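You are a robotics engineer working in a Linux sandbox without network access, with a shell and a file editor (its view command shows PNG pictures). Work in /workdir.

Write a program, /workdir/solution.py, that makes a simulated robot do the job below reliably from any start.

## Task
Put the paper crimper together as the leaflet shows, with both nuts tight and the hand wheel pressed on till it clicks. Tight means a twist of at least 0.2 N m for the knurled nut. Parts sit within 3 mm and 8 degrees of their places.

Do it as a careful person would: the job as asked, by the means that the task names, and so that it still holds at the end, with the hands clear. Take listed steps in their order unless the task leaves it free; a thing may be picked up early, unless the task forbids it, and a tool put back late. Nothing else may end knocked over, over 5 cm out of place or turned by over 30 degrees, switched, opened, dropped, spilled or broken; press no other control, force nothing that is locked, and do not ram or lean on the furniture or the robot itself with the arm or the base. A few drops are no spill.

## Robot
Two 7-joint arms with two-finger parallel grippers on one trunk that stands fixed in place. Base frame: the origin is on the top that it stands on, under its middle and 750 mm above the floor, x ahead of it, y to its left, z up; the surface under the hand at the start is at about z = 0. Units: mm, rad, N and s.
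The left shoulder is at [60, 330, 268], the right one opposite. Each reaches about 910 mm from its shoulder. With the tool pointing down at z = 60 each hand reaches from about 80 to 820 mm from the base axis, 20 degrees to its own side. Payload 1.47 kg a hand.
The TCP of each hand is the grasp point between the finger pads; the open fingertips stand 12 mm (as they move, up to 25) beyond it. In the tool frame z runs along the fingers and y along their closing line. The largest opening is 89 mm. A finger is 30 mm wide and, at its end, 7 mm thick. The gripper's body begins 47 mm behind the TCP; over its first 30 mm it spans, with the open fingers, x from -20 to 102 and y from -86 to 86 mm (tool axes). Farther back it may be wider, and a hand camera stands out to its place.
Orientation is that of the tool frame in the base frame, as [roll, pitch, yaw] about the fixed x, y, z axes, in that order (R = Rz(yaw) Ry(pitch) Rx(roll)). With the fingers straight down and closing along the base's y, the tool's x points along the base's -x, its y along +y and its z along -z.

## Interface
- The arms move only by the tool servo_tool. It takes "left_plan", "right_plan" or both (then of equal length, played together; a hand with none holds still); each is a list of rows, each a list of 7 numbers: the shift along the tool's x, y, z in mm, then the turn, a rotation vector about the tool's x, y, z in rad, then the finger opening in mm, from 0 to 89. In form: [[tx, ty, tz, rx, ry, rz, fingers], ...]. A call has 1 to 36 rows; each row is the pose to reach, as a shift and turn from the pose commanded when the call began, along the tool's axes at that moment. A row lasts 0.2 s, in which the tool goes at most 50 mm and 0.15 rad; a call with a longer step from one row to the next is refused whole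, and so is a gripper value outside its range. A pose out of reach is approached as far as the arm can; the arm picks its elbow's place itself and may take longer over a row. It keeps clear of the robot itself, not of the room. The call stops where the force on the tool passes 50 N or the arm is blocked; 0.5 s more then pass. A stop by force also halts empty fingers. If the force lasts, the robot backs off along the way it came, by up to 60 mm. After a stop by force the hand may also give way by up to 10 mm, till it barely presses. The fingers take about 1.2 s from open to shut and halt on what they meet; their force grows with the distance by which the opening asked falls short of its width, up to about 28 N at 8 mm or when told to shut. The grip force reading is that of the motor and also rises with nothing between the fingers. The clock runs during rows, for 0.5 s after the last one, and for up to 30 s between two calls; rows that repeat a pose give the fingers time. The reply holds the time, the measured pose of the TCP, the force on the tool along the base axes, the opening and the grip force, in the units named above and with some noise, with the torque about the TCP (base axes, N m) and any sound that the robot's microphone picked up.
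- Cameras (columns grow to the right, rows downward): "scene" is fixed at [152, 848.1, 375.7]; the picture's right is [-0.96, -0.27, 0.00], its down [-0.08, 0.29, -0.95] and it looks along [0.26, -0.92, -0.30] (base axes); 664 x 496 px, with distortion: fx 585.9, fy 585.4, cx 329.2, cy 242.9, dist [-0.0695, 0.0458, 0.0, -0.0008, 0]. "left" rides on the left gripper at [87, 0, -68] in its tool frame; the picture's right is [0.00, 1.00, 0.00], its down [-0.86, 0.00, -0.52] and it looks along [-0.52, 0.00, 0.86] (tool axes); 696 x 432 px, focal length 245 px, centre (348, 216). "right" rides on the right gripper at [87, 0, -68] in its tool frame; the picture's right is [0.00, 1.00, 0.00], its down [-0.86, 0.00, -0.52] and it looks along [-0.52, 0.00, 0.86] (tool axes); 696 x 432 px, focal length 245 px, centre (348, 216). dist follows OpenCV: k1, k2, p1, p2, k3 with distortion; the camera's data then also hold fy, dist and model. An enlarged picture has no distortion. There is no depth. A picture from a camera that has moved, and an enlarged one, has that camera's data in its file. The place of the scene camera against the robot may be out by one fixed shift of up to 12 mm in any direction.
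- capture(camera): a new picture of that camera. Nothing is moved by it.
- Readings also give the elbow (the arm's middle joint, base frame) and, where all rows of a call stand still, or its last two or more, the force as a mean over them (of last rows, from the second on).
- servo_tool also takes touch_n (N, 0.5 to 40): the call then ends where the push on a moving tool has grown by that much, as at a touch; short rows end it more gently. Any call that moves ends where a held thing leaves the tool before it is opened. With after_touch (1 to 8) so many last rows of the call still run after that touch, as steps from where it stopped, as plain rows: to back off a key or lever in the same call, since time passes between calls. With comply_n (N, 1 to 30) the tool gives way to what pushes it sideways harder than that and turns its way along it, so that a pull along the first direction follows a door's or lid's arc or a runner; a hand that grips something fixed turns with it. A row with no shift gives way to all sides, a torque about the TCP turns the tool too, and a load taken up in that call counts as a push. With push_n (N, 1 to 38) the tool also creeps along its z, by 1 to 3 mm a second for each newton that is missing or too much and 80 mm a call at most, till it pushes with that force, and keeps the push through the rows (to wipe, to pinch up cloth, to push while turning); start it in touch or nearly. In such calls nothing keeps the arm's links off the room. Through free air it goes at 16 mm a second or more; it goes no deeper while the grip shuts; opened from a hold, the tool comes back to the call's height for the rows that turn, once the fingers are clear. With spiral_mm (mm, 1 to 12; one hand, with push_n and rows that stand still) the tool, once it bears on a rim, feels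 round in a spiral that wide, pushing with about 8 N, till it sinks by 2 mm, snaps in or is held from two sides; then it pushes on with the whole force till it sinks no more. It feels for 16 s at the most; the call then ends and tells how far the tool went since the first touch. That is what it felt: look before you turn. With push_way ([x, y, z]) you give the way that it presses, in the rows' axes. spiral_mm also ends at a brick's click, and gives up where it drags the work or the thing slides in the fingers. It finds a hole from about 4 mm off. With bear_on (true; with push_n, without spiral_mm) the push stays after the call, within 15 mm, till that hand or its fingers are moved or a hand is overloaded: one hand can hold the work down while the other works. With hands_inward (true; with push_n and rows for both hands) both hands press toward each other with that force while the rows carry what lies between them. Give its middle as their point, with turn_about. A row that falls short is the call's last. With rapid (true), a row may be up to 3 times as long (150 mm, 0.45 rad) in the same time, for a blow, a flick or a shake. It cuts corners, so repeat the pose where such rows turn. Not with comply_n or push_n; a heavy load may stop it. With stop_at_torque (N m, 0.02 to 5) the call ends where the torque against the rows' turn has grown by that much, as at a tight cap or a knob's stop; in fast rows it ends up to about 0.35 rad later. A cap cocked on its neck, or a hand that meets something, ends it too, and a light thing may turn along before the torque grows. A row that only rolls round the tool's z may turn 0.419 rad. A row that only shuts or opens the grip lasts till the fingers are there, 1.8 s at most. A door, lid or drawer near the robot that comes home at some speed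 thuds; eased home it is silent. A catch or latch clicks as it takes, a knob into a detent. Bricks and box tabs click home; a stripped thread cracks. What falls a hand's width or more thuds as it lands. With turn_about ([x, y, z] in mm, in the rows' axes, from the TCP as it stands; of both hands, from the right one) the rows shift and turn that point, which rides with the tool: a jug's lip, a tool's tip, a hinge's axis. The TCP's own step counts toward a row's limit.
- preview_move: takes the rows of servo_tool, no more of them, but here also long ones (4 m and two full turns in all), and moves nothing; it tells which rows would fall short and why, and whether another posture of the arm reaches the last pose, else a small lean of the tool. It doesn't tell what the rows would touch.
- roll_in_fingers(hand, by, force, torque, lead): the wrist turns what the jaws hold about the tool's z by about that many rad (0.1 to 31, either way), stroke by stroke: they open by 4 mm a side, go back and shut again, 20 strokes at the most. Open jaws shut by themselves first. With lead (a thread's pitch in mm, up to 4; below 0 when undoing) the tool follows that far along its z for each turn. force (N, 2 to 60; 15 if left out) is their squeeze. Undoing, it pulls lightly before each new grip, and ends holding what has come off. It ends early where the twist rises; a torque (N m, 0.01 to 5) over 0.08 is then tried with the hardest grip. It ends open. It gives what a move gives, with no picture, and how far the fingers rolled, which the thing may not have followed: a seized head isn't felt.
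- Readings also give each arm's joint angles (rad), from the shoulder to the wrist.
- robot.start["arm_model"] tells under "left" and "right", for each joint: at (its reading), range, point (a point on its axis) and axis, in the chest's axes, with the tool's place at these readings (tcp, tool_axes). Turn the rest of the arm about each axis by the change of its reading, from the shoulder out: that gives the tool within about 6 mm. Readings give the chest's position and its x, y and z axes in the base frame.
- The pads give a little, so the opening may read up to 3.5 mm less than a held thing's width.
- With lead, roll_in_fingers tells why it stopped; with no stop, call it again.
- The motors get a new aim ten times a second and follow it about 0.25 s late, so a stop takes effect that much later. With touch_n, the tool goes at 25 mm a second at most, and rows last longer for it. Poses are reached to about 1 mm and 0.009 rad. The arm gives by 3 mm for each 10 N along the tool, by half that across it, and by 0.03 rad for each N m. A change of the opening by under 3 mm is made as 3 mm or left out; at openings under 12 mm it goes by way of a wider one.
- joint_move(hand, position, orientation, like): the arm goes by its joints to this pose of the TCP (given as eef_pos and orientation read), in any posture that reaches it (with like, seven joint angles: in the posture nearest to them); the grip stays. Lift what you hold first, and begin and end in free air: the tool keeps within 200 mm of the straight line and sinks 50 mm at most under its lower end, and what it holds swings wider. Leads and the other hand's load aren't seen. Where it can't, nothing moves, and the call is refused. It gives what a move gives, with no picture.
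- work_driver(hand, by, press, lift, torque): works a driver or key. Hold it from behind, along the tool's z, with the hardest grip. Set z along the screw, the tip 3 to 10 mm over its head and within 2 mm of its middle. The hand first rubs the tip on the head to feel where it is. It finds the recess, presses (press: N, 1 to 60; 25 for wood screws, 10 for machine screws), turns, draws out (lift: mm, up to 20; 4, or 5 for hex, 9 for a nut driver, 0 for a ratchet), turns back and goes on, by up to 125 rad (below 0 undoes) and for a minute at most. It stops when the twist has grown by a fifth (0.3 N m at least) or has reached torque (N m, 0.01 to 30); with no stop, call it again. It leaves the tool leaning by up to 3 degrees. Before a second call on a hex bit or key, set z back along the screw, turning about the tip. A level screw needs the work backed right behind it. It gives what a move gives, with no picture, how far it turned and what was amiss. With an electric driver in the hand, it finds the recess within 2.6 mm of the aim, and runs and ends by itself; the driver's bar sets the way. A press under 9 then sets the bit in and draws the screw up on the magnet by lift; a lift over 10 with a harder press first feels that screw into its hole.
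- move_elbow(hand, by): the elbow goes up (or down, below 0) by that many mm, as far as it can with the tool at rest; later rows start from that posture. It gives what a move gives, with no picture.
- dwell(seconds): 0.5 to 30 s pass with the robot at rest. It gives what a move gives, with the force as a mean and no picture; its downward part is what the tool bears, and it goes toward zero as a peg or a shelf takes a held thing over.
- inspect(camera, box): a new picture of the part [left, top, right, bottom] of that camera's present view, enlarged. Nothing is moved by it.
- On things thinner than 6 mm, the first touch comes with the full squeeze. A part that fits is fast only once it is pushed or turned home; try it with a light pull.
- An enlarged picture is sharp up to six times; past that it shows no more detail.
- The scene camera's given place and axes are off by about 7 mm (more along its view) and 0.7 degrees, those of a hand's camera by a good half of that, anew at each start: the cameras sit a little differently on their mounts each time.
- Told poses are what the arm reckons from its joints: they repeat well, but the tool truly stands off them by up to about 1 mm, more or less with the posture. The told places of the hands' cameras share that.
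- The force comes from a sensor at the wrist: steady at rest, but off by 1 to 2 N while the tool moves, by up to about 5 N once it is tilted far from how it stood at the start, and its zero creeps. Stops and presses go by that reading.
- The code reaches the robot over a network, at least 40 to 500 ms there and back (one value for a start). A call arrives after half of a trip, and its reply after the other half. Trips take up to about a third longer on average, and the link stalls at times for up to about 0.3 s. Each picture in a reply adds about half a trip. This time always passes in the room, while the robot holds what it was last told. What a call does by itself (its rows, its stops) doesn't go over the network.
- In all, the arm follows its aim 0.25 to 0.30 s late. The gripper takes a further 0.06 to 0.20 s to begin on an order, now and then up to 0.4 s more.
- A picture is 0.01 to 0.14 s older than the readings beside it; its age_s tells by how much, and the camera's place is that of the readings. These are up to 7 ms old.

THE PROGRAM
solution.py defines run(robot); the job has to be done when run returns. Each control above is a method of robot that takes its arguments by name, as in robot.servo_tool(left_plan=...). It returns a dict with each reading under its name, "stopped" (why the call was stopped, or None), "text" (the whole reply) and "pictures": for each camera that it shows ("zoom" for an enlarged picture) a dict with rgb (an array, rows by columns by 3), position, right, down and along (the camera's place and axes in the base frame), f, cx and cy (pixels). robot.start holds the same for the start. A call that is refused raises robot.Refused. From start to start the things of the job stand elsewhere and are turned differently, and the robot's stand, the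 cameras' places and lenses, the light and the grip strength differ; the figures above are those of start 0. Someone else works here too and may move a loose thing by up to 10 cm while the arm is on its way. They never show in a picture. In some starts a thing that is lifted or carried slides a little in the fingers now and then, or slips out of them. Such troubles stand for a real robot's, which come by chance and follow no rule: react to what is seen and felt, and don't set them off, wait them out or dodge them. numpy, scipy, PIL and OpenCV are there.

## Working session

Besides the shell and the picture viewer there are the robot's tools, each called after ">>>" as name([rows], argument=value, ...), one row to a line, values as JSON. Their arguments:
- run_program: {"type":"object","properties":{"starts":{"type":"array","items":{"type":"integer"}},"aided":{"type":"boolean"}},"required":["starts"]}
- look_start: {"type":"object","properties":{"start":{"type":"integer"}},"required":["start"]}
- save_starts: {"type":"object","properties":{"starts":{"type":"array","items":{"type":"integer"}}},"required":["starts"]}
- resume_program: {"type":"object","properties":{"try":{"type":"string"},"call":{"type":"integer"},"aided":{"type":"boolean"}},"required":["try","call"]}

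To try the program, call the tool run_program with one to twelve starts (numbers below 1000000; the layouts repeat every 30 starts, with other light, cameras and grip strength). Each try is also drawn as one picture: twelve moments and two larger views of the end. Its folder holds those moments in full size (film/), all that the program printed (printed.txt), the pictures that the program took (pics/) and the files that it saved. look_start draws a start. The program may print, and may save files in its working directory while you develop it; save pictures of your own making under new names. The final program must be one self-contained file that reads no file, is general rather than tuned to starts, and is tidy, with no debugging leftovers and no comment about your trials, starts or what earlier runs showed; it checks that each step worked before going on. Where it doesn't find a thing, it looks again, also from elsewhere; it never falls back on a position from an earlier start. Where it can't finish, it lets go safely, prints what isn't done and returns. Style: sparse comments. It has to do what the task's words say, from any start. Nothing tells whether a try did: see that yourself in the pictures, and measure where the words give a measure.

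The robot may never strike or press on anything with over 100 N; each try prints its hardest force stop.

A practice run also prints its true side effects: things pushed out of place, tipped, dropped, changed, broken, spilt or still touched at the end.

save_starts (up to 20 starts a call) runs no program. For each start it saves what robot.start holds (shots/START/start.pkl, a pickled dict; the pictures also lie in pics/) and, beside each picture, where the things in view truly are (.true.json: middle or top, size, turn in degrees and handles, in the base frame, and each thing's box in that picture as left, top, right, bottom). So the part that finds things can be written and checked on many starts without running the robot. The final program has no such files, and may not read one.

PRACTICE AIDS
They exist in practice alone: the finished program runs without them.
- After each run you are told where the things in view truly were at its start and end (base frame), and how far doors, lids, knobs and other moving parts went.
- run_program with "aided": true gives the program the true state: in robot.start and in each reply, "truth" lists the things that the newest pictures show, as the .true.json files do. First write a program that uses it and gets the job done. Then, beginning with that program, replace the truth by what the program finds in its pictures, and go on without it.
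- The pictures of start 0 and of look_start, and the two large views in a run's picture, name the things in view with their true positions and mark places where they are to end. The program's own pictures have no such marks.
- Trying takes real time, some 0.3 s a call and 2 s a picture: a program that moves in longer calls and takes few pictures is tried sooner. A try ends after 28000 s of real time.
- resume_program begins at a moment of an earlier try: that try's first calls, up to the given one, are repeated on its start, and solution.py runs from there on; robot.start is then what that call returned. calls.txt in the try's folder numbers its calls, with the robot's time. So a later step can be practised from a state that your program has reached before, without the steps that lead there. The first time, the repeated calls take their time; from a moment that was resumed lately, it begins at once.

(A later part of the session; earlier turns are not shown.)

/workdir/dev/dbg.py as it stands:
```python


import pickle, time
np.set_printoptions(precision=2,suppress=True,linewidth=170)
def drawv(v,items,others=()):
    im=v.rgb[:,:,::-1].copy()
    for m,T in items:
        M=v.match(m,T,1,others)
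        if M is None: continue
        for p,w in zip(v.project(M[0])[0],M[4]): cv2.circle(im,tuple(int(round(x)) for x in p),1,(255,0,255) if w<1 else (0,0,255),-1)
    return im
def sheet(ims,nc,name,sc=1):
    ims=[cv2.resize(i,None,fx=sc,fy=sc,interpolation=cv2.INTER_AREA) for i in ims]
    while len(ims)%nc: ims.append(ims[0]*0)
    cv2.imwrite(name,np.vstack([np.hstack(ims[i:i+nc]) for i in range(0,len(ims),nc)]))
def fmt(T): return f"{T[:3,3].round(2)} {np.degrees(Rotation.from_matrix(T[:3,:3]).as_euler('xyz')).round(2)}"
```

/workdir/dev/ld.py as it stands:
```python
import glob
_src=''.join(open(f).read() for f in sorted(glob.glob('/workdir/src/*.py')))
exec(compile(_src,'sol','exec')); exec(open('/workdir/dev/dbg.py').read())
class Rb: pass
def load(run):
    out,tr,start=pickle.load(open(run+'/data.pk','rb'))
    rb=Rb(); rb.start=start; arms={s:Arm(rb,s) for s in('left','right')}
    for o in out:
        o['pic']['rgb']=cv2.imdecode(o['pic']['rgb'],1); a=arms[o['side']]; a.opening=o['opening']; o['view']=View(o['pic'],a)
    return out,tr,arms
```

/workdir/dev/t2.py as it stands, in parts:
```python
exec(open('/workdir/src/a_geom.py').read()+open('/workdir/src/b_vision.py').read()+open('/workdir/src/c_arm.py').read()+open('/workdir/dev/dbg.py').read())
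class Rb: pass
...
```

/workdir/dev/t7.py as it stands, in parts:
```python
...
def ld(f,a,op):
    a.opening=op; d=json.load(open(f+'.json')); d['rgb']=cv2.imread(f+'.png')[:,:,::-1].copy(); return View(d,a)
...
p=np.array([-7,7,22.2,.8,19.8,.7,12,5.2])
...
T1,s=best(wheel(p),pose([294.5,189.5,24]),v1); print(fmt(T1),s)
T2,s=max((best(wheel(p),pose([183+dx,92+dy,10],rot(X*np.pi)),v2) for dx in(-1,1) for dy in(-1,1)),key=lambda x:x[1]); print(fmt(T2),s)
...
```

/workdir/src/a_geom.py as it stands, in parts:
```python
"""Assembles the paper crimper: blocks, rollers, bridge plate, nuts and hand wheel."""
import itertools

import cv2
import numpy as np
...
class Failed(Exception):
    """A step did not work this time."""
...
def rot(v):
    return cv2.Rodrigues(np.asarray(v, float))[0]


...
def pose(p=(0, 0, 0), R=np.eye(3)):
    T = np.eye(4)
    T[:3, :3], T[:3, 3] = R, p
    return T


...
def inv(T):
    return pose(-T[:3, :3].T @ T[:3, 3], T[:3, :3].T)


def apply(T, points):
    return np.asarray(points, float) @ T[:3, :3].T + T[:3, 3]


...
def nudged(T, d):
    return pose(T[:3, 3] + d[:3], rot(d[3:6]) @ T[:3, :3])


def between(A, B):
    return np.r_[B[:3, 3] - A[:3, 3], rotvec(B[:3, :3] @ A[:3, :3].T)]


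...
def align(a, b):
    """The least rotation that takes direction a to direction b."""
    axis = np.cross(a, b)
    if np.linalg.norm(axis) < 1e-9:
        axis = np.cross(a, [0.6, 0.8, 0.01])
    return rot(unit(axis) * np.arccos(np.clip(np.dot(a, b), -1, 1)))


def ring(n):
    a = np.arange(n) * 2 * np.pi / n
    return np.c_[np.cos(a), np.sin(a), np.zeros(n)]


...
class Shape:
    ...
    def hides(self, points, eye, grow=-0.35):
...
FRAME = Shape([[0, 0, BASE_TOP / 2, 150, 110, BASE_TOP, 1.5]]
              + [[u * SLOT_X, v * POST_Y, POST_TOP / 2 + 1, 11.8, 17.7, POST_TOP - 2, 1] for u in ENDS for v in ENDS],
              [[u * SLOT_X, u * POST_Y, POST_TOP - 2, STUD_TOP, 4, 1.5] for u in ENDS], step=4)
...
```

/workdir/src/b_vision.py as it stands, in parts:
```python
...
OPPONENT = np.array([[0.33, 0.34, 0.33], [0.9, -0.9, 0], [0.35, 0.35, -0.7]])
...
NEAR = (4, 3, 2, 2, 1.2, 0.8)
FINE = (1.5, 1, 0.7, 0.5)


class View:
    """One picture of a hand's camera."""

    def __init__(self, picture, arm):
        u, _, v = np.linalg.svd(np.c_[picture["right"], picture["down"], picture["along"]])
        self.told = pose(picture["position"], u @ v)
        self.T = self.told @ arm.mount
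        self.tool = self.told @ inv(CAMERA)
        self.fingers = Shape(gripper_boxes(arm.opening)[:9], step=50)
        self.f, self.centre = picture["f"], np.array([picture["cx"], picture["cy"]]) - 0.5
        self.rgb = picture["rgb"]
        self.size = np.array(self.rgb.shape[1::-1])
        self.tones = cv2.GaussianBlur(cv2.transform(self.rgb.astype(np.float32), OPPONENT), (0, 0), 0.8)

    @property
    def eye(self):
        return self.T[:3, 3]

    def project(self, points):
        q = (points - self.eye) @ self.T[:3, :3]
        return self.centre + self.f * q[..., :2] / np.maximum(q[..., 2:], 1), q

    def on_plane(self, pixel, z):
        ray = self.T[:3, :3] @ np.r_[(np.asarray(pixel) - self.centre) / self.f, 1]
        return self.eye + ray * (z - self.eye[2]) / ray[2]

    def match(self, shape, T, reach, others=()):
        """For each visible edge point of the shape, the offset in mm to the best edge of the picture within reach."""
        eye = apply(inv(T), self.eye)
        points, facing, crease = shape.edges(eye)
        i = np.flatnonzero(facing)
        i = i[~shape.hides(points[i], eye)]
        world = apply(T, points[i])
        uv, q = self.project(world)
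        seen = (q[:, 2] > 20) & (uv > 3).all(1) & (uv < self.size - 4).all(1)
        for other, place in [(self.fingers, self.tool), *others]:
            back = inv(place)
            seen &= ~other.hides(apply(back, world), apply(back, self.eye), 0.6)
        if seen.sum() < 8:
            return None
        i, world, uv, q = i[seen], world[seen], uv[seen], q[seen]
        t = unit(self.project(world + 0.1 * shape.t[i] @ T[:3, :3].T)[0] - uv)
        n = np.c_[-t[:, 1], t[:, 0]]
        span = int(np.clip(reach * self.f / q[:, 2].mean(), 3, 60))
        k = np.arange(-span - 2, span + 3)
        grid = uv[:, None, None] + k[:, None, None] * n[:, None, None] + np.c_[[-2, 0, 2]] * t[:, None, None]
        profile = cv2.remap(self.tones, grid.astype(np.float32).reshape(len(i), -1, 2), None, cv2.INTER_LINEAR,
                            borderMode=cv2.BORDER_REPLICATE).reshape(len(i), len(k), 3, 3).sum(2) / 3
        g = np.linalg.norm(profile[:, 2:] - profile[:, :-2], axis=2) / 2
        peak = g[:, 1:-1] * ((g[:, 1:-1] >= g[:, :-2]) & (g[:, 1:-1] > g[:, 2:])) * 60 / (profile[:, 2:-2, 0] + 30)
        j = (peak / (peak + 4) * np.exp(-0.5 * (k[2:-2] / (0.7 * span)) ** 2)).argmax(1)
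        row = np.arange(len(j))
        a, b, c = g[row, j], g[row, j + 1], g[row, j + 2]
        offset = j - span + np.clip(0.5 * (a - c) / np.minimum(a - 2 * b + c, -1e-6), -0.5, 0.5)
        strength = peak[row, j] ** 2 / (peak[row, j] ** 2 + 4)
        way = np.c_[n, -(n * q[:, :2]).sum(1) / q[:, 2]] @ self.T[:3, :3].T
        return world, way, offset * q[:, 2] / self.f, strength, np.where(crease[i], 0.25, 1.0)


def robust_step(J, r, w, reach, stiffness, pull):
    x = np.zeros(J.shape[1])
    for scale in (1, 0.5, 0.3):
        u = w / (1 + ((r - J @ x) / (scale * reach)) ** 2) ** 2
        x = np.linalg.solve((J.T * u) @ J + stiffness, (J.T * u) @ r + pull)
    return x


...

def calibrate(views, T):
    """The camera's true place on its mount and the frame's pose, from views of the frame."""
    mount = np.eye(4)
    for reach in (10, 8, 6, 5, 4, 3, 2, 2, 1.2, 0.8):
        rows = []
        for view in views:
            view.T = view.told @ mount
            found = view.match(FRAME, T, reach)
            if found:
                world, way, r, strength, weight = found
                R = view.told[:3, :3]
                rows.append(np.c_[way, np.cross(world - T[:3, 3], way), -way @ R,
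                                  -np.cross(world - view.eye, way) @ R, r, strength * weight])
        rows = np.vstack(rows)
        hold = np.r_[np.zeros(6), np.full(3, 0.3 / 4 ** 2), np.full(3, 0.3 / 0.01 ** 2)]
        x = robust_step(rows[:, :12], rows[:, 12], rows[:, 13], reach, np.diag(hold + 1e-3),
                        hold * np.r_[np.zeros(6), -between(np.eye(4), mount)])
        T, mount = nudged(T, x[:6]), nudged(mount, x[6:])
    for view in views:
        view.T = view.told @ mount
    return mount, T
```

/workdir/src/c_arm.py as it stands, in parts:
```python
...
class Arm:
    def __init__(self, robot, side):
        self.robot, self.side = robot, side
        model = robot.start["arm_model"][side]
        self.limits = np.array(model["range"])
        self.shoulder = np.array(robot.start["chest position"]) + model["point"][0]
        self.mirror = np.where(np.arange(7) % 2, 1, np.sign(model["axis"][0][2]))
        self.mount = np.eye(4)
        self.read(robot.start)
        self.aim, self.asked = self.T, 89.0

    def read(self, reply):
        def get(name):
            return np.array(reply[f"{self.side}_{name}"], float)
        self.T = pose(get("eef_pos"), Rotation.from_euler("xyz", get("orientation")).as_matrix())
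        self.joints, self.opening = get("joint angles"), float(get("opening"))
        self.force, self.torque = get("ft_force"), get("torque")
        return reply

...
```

View /tmp/s.png

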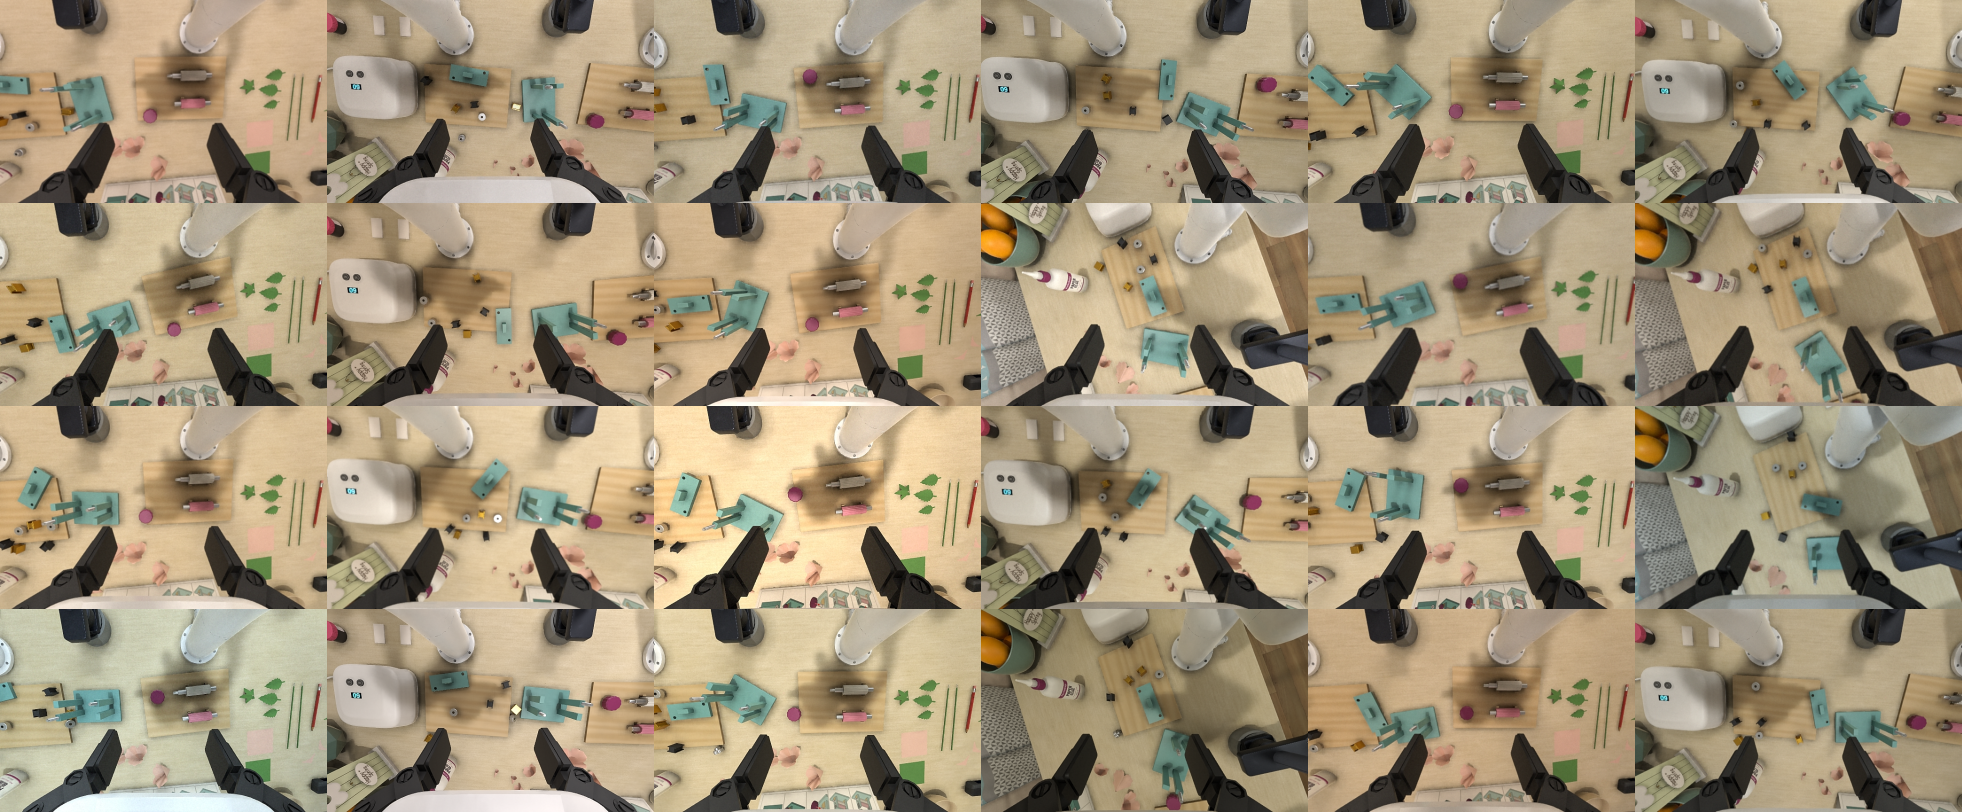

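```bash
cd /workdir && cat > /tmp/a.py <<'EOF'
exec(open('/workdir/dev/ld.py').read())
def logs(rgb):
    L=np.log(cv2.GaussianBlur(rgb.astype(np.float32),(0,0),1.0)+6)
    return np.dstack([L[...,0]-L[...,1],L[...,1]-L[...,2],L[...,1]])
S={}
for run in sorted(glob.glob('runs/02[23]_*')):
    out,tr,arms=load(run)
    rs=[]
    for o in out:
        v=o['view']
        if o['tag'][0]=='look': cap=v
        if o['tag'][0]=='part' and len(rs)<4:
            # compare zoom to the crop
            c=np.array([[0,0],v.size-1]); P=[v.on_plane(p,0) for p in c]; uv=cap.project(np.array(P))[0].round().astype(int).clip(0,None)
            rs.append((v.rgb.reshape(-1,3).mean(0)/cap.rgb[uv[0,1]:uv[1,1],uv[0,0]:uv[1,0]].reshape(-1,3).mean(0)).round(2))
        if o['tag'][0] in('survey','look'):
            L=logs(v.rgb)
            def at(P):
                uv,q=v.project(np.array(P,float)); ok=(uv>3).all(1)&(uv<v.size-4).all(1)&(q[:,2]>0)&~v.fingers.hides(apply(inv(v.tool),P),apply(inv(v.tool),v.eye),4)&(uv[:,1]<350)
                uv=uv[ok].round().astype(int); return L[uv[:,1],uv[:,0]]
            g=np.array([[x,y,0] for x in range(120,420,12) for y in range(-110,110,12)]+[[x,y,0] for x in range(390,480,12) for y in range(-300,450,12)])
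            t=at(g)
            if len(t)<50: continue
            ref=np.median(t,0); S.setdefault('table',[]).append(t[::8]-ref)
            S.setdefault('ref',[]).append(ref[None]); S.setdefault('med',[]).append(np.median(L[:330].reshape(-1,3),0)[None]-ref)
            S.setdefault('board',[]).append(at([[x,y,9] for x in range(170,350,25) for y in range(-420,-150,25)])-ref)
            for k in tr:
                if k['name'] in('bearing block','pressure block','knurled nut','bridge plate','drive roller','top roller','hand wheel'):
                    S.setdefault(k['name'],[]).append(at(np.array(k['centre'])+np.random.uniform(-6,6,(12,3)))-ref)
                if k['name']=='wide three-petal cone': S.setdefault('cone',[]).append(at(np.array([425,90,20])+np.random.uniform(-10,10,(12,3)))-ref)
    print(run,rs)
im=np.full((900,1800,3),255,np.uint8)
cols={'table':(120,200,220),'board':(0,120,200),'bearing block':(0,220,220),'pressure block':(0,0,0),'knurled nut':(255,0,0),'bridge plate':(160,160,0),'drive roller':(170,170,170),'top roller':(200,150,255),'hand wheel':(160,0,160),'cone':(0,200,0)}
for k,c in cols.items():
    d=np.vstack(S[k]); print(k,len(d),[np.percentile(d[:,i],[3,25,50,75,97]).round(2) for i in range(3)])
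    for a,b,l in d[::2]:
        cv2.circle(im,(int(400+a*500),int(500-b*500)),1,c,-1); cv2.circle(im,(int(1500+l*300),int(500-(b+a)*500)),1,c,-1)
for k in('ref','med'): d=np.vstack(S[k]); print(k,[np.percentile(d[:,i],[0,3,25,50,75,97,100]).round(2) for i in range(3)])
cv2.imwrite('/tmp/s.png',im)
EOF
python3 /tmp/a.py
```

```text
runs/022_start30 [array([1.02, 1.02, 1.02]), array([0.89, 0.88, 0.88]), array([0.96, 0.95, 0.95]), array([1.08, 1.08, 1.07])]
runs/022_start37 [array([0.95, 0.95, 0.95]), array([1.04, 1.04, 1.04]), array([0.97, 0.97, 0.97]), array([0.97, 0.97, 0.96])]
runs/023_start31 [array([1.09, 1.09, 1.09]), array([1.05, 1.05, 1.05]), array([1.11, 1.11, 1.11]), array([0.98, 0.98, 0.98])]
runs/023_start34 [array([0.98, 0.98, 0.98]), array([0.99, 0.99, 0.99]), array([0.93, 0.93, 0.93]), array([1.11, 1.11, 1.11])]
runs/023_start35 [array([1.01, 1.02, 1.02]), array([0.96, 0.96, 0.96]), array([1.  , 1.01, 1.  ]), array([1.15, 1.15, 1.15])]
runs/023_start36 [array([1.1, 1.1, 1.1]), array([1.08, 1.08, 1.08]), array([1.04, 1.04, 1.04]), array([1.07, 1.07, 1.07])]
runs/023_start40 [array([0.89, 0.88, 0.88]), array([0.97, 0.97, 0.96]), array([0.92, 0.92, 0.92]), array([0.99, 0.99, 0.99])]
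runs/023_start41 [array([0.98, 0.98, 0.98]), array([0.89, 0.88, 0.87]), array([1.  , 1.01, 1.  ]), array([1.02, 1.02, 1.03])]
runs/023_start43 [array([1.02, 1.02, 1.02]), array([0.96, 0.95, 0.95]), array([1., 1., 1.]), array([1.11, 1.12, 1.12])]
runs/023_start48 [array([1.12, 1.13, 1.13]), array([1.2, 1.2, 1.2]), array([1.12, 1.12, 1.13]), array([0.94, 0.94, 0.94])]
runs/023_start50 [array([1.12, 1.13, 1.13]), array([1.16, 1.16, 1.17]), array([1.08, 1.08, 1.08]), array([1.09, 1.09, 1.09])]
runs/023_start52 [array([1.  , 1.01, 1.01]), array([1., 1., 1.]), array([0.92, 0.92, 0.92]), array([1., 1., 1.])]
table 17025 [array([-0.41, -0.01, -0.  ,  0.01,  0.14]), array([-0.14, -0.02, -0.  ,  0.01,  0.04]), array([-0.59, -0.12, -0.  ,  0.05,  0.12])]
board 11625 [array([-0.4 ,  0.05,  0.06,  0.07,  0.11]), array([-0.14,  0.09,  0.11,  0.13,  0.17]), array([-0.88, -0.3 , -0.15, -0.08,  0.  ])]
bearing block 2822 [array([-0.09,  0.16,  0.2 ,  0.25,  0.35]), array([0.04, 0.76, 0.88, 1.  , 1.41]), array([-1.12, -0.75, -0.58, -0.37,  0.24])]
pressure block 3059 [array([-0.1 , -0.07, -0.05, -0.  ,  0.07]), array([-0.18, -0.15, -0.11, -0.04,  0.08]), array([-1.95, -1.54, -1.26, -1.04, -0.45])]
knurled nut 2724 [array([-0.1 , -0.07, -0.05, -0.02,  0.08]), array([-0.2 , -0.14, -0.11, -0.07,  0.12]), array([-1.14, -0.51, -0.32, -0.14,  0.3 ])]
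bridge plate 1884 [array([-0.48, -0.43, -0.39, -0.37, -0.3 ]), array([-0.14, -0.13, -0.12, -0.1 , -0.07]), array([-0.87, -0.58, -0.35, -0.14, -0.01])]
drive roller 1339 [array([-0.06, -0.05, -0.05, -0.03, -0.  ]), array([-0.12, -0.11, -0.11, -0.08, -0.06]), array([-0.61, -0.41,  0.02,  0.07,  0.12])]
top roller 1387 [array([0.34, 0.36, 0.38, 0.39, 0.42]), array([-0.29, -0.27, -0.27, -0.26, -0.22]), array([-0.95, -0.58, -0.44, -0.39, -0.33])]
hand wheel 1818 [array([0.24, 0.57, 0.7 , 0.75, 0.81]), array([-0.7 , -0.65, -0.6 , -0.51, -0.3 ]), array([-1.44, -1.13, -1.05, -0.9 , -0.56])]
cone 1627 [array([0.13, 0.16, 0.18, 0.22, 0.26]), array([-0.06, -0.04, -0.02, -0.01,  0.03]), array([-0.72, -0.45, -0.27, -0.15, -0.05])]
ref [array([-0.01, -0.01,  0.09,  0.09,  0.11,  0.15,  0.15]), array([0.13, 0.13, 0.19, 0.2 , 0.22, 0.24, 0.25]), array([4.97, 5.04, 5.13, 5.19, 5.26, 5.37, 5.49])]
med [array([-0.01, -0.  , -0.  ,  0.  ,  0.  ,  0.01,  0.04]), array([-0.01, -0.01, -0.  ,  0.  ,  0.01,  0.02,  0.02]), array([-0.21, -0.18, -0.1 , -0.08, -0.05,  0.05,  0.09])]
```

View /tmp/s.png

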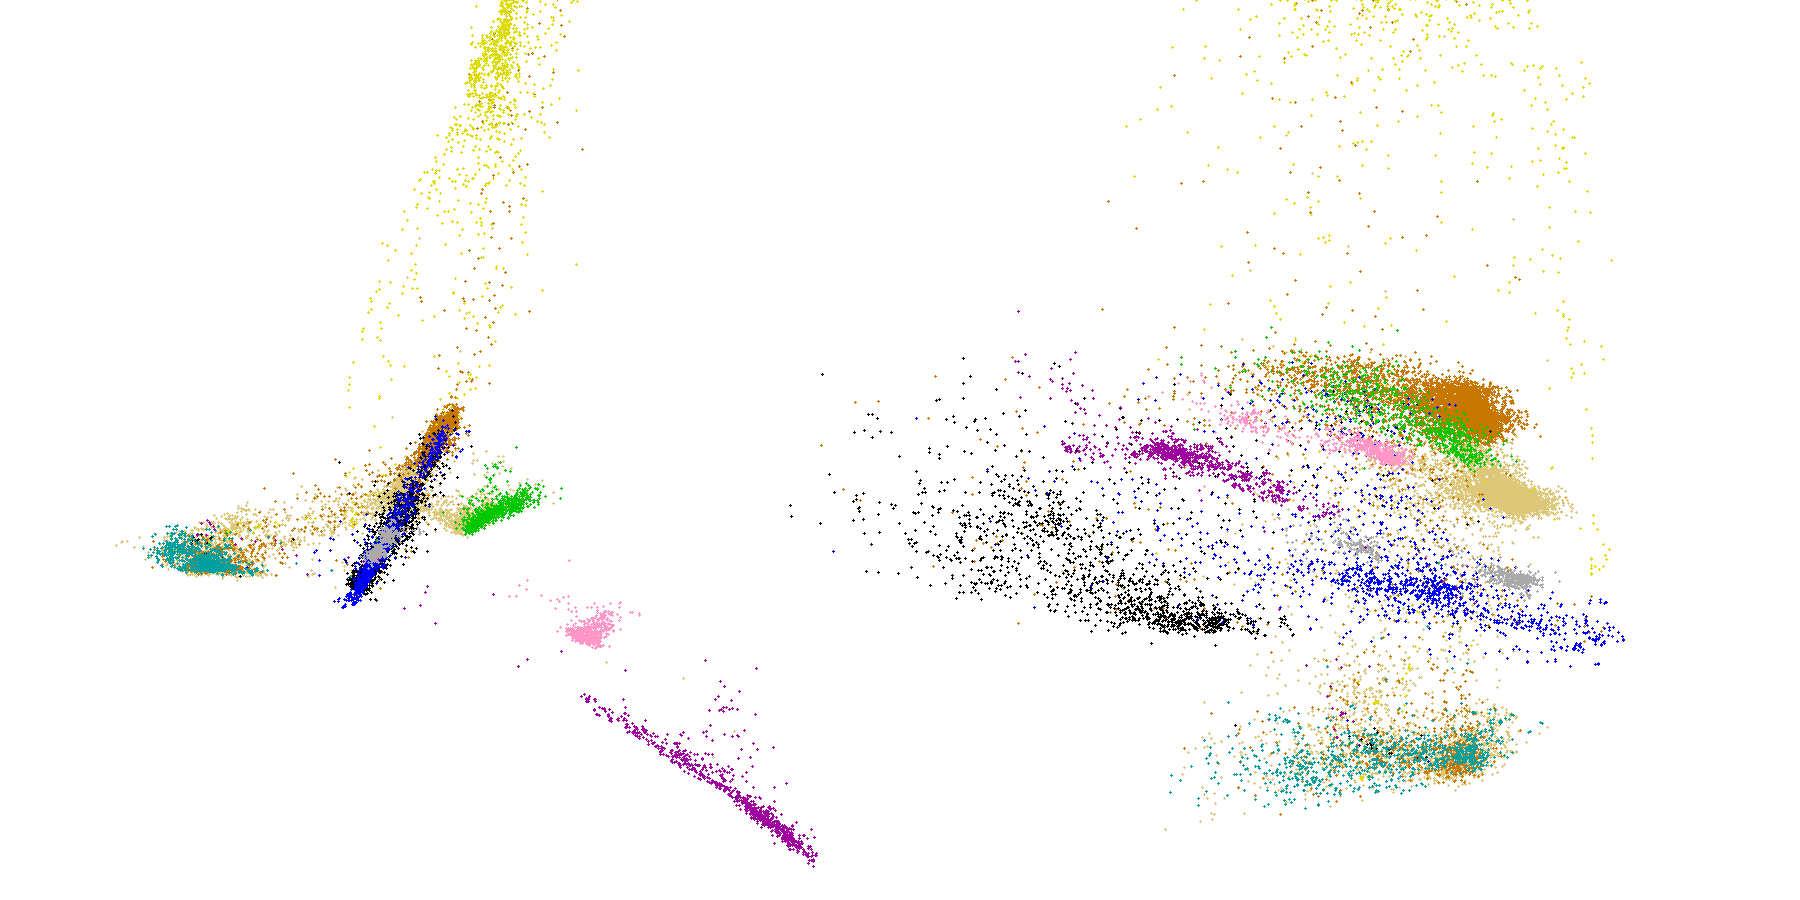

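```bash
cd /workdir; for d in runs/023_*; do echo $d $(stat -c '%y' $d/pics/000_left.png $d/pics/003_left.png $d/data.pk $d/film.png | cut -c12-19); done
cat > /tmp/a.py <<'EOF'
exec(open('/workdir/dev/ld.py').read())
def logs(rgb):
    L=np.log(cv2.GaussianBlur(rgb.astype(np.float32),(0,0),0.8)+6)
    return np.dstack([L[...,0]-L[...,1],L[...,1]-L[...,2],L[...,1]])
def classes(L):
    a,b,l=L.transpose(2,0,1)
    return dict(wood=(b>-0.045)&(b<0.27)&(abs(a-0.5*b)<0.06)&(l>-1.0),board=(b>.065)&(b<0.27)&(abs(a-0.5*b)<0.06)&(l>-1.0),teal=(a<-.22)&(b<0.1),brass=(b>.4)&(a>-0.15),black=(l<-.8)&(abs(a)<.16)&(b<.1)&(b>-.3),
      steel=(b<-.05)&(a<.03)&(a>-.16)&(l>-.8),pink=(a>.26)&(b<-.15)&(b>-.36),magenta=(a>.3)&(b<-.36))
C=dict(wood=(160,220,230),board=(60,160,220),teal=(160,160,0),brass=(0,255,255),black=(0,0,0),steel=(255,0,0),pink=(200,150,255),magenta=(160,0,160))
ims=[]
for run in ('runs/022_start30','runs/023_start41','runs/023_start48','runs/023_start50'):
    out,tr,arms=load(run)
    for side,tag in (('left',('survey',2)),('right',('survey',1)),('right',('look',1))):
        o=[o for o in out if o['tag']==tag and o['side']==side][0]
        tint=np.median([np.median(logs(p['view'].rgb)[:330].reshape(-1,3),0) for p in out if p['side']==side and p['tag'][0]=='survey'],0)
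        L=logs(o['view'].rgb); tint[2]=np.median(L[:330,:,2]); im=np.full((432,696,3),128,np.uint8)
        for k,m in classes(L-tint).items(): im[m]=C[k]
        ims.append(im)
sheet(ims,3,'/tmp/s.png',.9)
EOF
python3 /tmp/a.py
```

```text
runs/023_start31 00:00:00 00:00:00 20:26:48 00:00:00
runs/023_start34 00:00:00 00:00:00 20:25:57 00:00:00
runs/023_start35 00:00:00 00:00:00 20:26:35 00:00:00
runs/023_start36 00:00:00 00:00:00 20:26:03 00:00:00
runs/023_start40 00:00:00 00:00:00 20:25:57 00:00:00
runs/023_start41 00:00:00 00:00:00 20:25:59 00:00:00
runs/023_start43 00:00:00 00:00:00 20:26:55 00:00:00
runs/023_start48 00:00:00 20:27:01 00:00:00
runs/023_start50 00:00:00 00:00:00 20:26:23 00:00:00
runs/023_start52 00:00:00 00:00:00 20:26:51 00:00:00stat: cannot statx 'runs/023_start48/pics/003_left.png': No such file or directory
```

View /tmp/s.png

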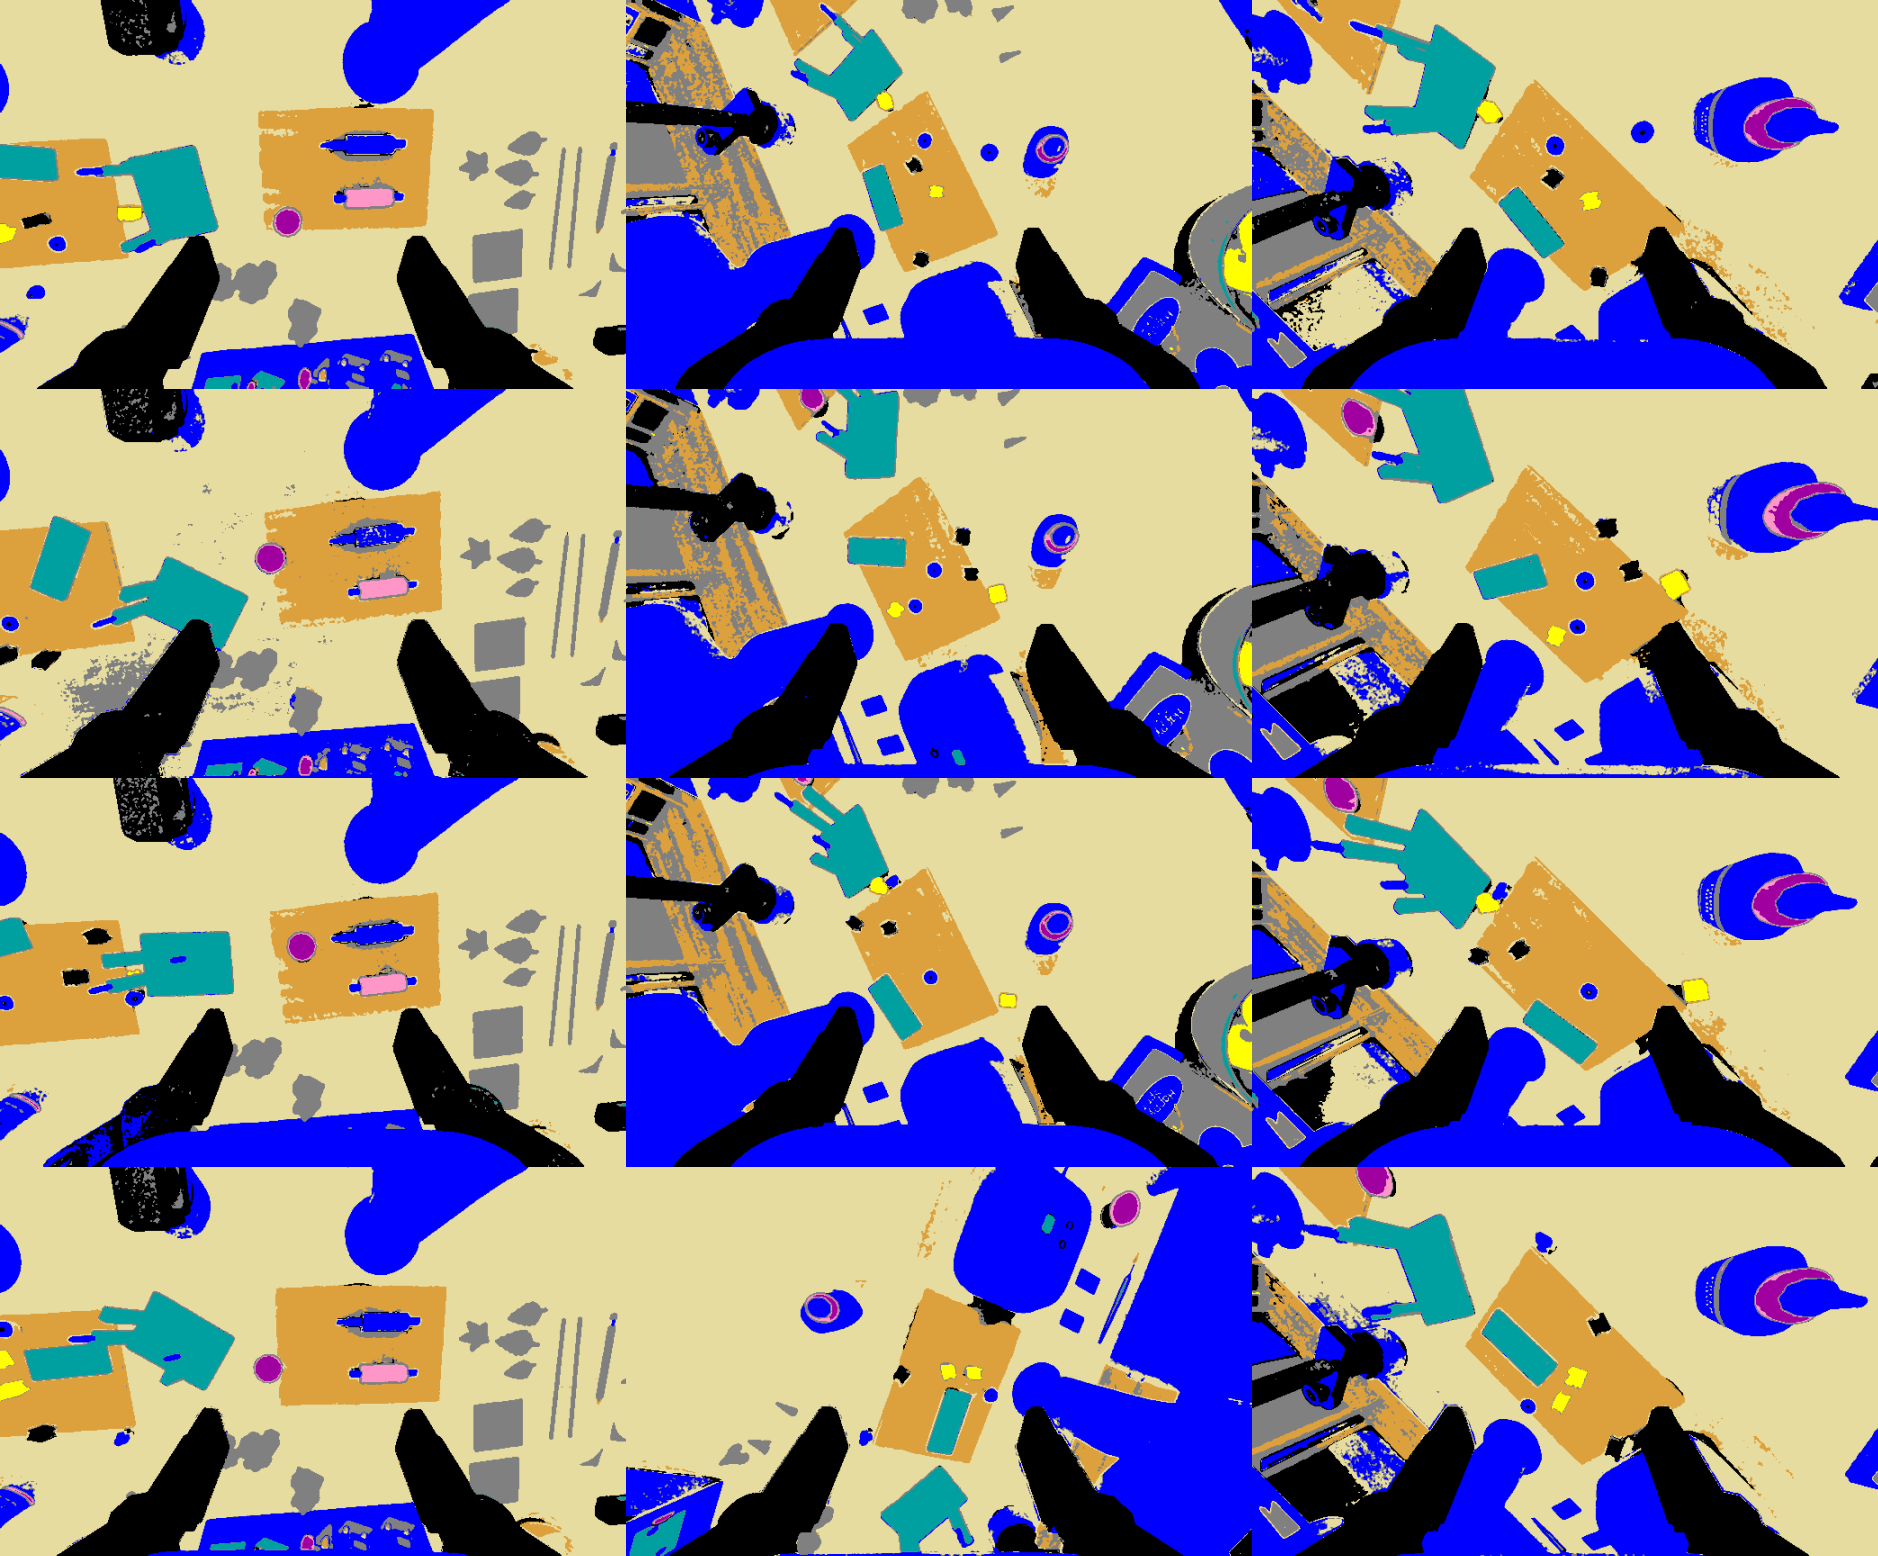

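```bash
cd /workdir
python3 - <<'EOF'
s=open('src/b_vision.py').read()
s=s.replace('''class View:
    """One picture of a hand's camera."""

    def __init__(self, picture, arm):
        u, _, v = np.linalg.svd(np.c_[picture["right"], picture["down"], picture["along"]])
        self.told = pose(picture["position"], u @ v)
        self.T = self.told @ arm.mount
''','''class View:
    """One picture of a hand's camera."""

    def __init__(self, picture, arm):
        u, _, v = np.linalg.svd(np.c_[picture["right"], picture["down"], picture["along"]])
        self.arm, self.told = arm, pose(picture["position"], u @ v)
''')
s=s.replace('''        self.tones = cv2.GaussianBlur(cv2.transform(self.rgb.astype(np.float32), OPPONENT), (0, 0), 0.8)

    @property
    def eye(self):
        return self.T[:3, 3]
''','''
    @property
    def T(self):
        return self.told @ self.arm.mount

    @property
    def eye(self):
        return self.T[:3, 3]

    @cached_property
    def tones(self):
        return cv2.GaussianBlur(cv2.transform(self.rgb.astype(np.float32), OPPONENT), (0, 0), 0.8)

    def hues(self):
        r, g, b = cv2.split(np.log(cv2.GaussianBlur(self.rgb.astype(np.float32), (0, 0), 0.8) + 6))
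        return np.dstack([r - g, g - b, g])

    @cached_property
    def colours(self):
        """A colour class for each pixel, judged against the table's own tint."""
        red, yellow, light = (self.hues() - self.arm.tint).transpose(2, 0, 1)
        wooden = (yellow > -0.045) & (yellow < 0.27) & (np.abs(red - 0.5 * yellow) < 0.06) & (light > -1)
        grey = (np.abs(red) < 0.16) & (np.abs(yellow + 0.1) < 0.2)
        rules = {BOARD: wooden & (yellow > 0.065), TABLE: wooden, TEAL: (red < -0.22) & (yellow < 0.1),
                 BRASS: (yellow > 0.4) & (red > -0.15), BLACK: grey & (light < -0.8),
                 STEEL: grey & (yellow < -0.045) & (red < 0.03), MAGENTA: (red > 0.3) & (yellow < -0.36),
                 PINK: (red > 0.26) & (yellow < -0.15)}
        classes = np.select(list(rules.values()), list(rules), OTHER).astype(np.uint8)
        classes[self.silhouette(self.fingers, self.tool, 2.5) > 0] = UNSEEN
        v, u = np.ogrid[:self.size[1], :self.size[0]]
        u, v = (u - self.centre[0]) / self.f, (v - self.centre[1]) / self.f
        classes[(v > 0.58) | (self.T[2, 0] * u + self.T[2, 1] * v + self.T[2, 2] > -0.2)] = UNSEEN
        return classes

    def silhouette(self, shape, T, grow=0.0):
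        mask = np.zeros(self.rgb.shape[:2], np.uint8)
        for solid in shape.solids:
            uv, q = self.project(apply(T, solid + grow * np.sign(solid - solid.mean(0))))
            if q[:, 2].min() > 5:
                cv2.fillConvexPoly(mask, cv2.convexHull(np.round(uv * 4).astype(np.int32)), 1, shift=2)
        return mask

    def from_above(self, z):
        """The colour classes laid onto the table's grid, as if everything were at height z."""
        K = np.array([[self.f, 0, self.centre[0]], [0, self.f, self.centre[1]], [0, 0, 1]])
        H = K @ self.T[:3, :3].T @ np.c_[CELL * Y, CELL * X, np.r_[CORNER, z] - self.eye]
        return cv2.warpPerspective(self.colours, H, GRID[::-1], flags=cv2.INTER_NEAREST | cv2.WARP_INVERSE_MAP)
''')
s=s.replace('''FINE = (1.5, 1, 0.7, 0.5)
''','''FINE = (1.5, 1, 0.7, 0.5)
UNSEEN, TABLE, BOARD, TEAL, BRASS, BLACK, STEEL, PINK, MAGENTA, OTHER = range(10)
CELL, CORNER, GRID = 2.0, np.array([-60.0, -680.0]), (360, 680)
''')
a=s.index('def calibrate')
s=s[:a]+'''def calibrate(arm, views, T):
    """Finds the camera's true place on its mount from views of the frame, and gives the frame's pose."""
    for reach in (10, 8, 6, 5, 4, 3, 2, 2, 1.2, 0.8):
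        rows = []
        for view in views:
            found = view.match(FRAME, T, reach)
            if found:
                world, way, r, strength, weight = found
                R = view.told[:3, :3]
                rows.append(np.c_[way, np.cross(world - T[:3, 3], way), -way @ R,
                                  -np.cross(world - view.eye, way) @ R, r, strength * weight])
        if not rows:
            raise Failed("the frame is out of sight")
        rows = np.vstack(rows)
        hold = 0.3 / np.r_[np.inf, np.inf, 0.5, 0.003, 0.003, np.inf, 4, 4, 4, 0.01, 0.01, 0.01] ** 2
        error = np.r_[between(T, level(T)), -between(np.eye(4), arm.mount)]
        x = robust_step(rows[:, :12], rows[:, 12], rows[:, 13], reach, np.diag(hold + 1e-3), hold * error)
        T, arm.mount = nudged(T, x[:6]), nudged(arm.mount, x[6:])
    return T
'''
s=s.replace('''        return self.eye + ray * (z - self.eye[2]) / ray[2]
''','''        return self.eye + ray * (z - self.eye[2]) / ray[2]
''')
open('src/b_vision.py','w').write(s)
s=open('src/a_geom.py').read()
s=s.replace('import itertools\n','import itertools\nfrom functools import cached_property\n')
s=s.replace('''def ring(n):''','''def level(T):
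    """The pose set upright on the table."""
    return pose(T[:3, 3] * [1, 1, 0], align(T[:3, 2], Z) @ T[:3, :3])


def ring(n):''')
open('src/a_geom.py','w').write(s)
s=open('src/c_arm.py').read()
s=s.replace("        self.mount = np.eye(4)\n","        self.mount, self.tint = np.eye(4), np.zeros(3)\n")
open('src/c_arm.py','w').write(s)
EOF
cat >> dev/ld.py <<'EOF'
def prep(run):
    out,tr,arms=load(run); Fs={}
    fr=[t for t in tr if t['name']=='crimper frame'][0]
    for s,a in arms.items():
        a.tint=np.median([o['view'].hues()[:330:4,::4].reshape(-1,3) for o in out if o['side']==s and o['tag'][0]=='survey'],(0,1))
        Fs[s]=calibrate(a,[o['view'] for o in out if o['side']==s and o['tag'][0]=='frame'],pose([*fr['centre'][:2],0],rot(Z*np.radians(fr['yaw']))))
    return out,tr,arms,Fs
RUNS=sorted(glob.glob('/workdir/runs/02[23]_*'))
def heat(h,top=180): return cv2.applyColorMap((np.sqrt(np.clip(h/top,0,1))*255).astype(np.uint8),cv2.COLORMAP_TURBO)[::-1,::-1]
EOF
cat > /tmp/a.py <<'EOF'
exec(open('/workdir/dev/ld.py').read())
ims=[]
LEV=np.r_[np.arange(0,60,3),np.arange(60,290,8)]
for run in RUNS[:12:3]:
    t0=time.time(); out,tr,arms,Fs=prep(run); print(run,[fmt(F) for F in Fs.values()],[fmt(a.mount) for a in arms.values()],time.time()-t0)
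    free=np.zeros((len(LEV),)+GRID,np.uint8); seen=free.copy()
    for o in out:
        if o['tag'][0] in('survey','look'):
            for i,z in enumerate(LEV):
                if z>o['view'].eye[2]-30: break
                c=o['view'].from_above(z); free[i]+=(c==TABLE)|(c==BOARD); seen[i]+=c>0
    print(time.time()-t0)
    lo=np.where(free>0,LEV[:,None,None],300).min(0)
    lo2=np.where(free>1,LEV[:,None,None],300).min(0)
    hi=np.where((free==0)&(seen>2),LEV[:,None,None],0).max(0)
    ims+=[heat(lo),heat(lo2),heat(hi)]
sheet(ims,3,'/tmp/s.png',.95)
EOF
python3 /tmp/a.py
```

```text
/workdir/runs/022_start30 ['[258.09 -35.33   0.64] [   0.09    0.   -171.84]', '[258.61 -34.02  -0.19] [  -0.      0.   -171.76]'] ['[0.57 2.27 5.61] [-0.22  0.58  0.  ]', '[ 0.49  4.33 -9.47] [ 0.09 -0.12  0.36]'] 0.7110095024108887
1.2012104988098145
/workdir/runs/023_start34 ['[314.96  28.21   0.18] [  0.02  -0.02 -76.92]', '[314.76  26.76   0.47] [ -0.1   -0.12 -77.04]'] ['[-1.08  0.31  1.87] [0.1  0.47 0.33]', '[ 0.82  3.43 -3.1 ] [ 0.38 -0.04  0.09]'] 0.6535205841064453
1.0962131023406982
/workdir/runs/023_start40 ['[260.39 -26.25   0.03] [ -0.1    0.02 -95.55]', '[259.35 -25.69  -0.98] [ -0.16   0.02 -95.63]'] ['[ 2.9   4.13 -0.94] [ 0.06 -0.15  0.19]', '[3.97 0.62 0.46] [-0.74 -0.19 -0.15]'] 0.6530780792236328
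1.1027116775512695
/workdir/runs/023_start48 ['[242.9  -22.05  -0.08] [ -0.11  -0.04 -92.19]', '[242.01 -22.21  -0.28] [ -0.03  -0.04 -92.21]'] ['[-0.3   3.64 -5.86] [ 0.01  0.19 -0.02]', '[-1.63  3.9  -5.45] [-0.06 -0.09  0.16]'] 0.6502881050109863
1.0970664024353027
```

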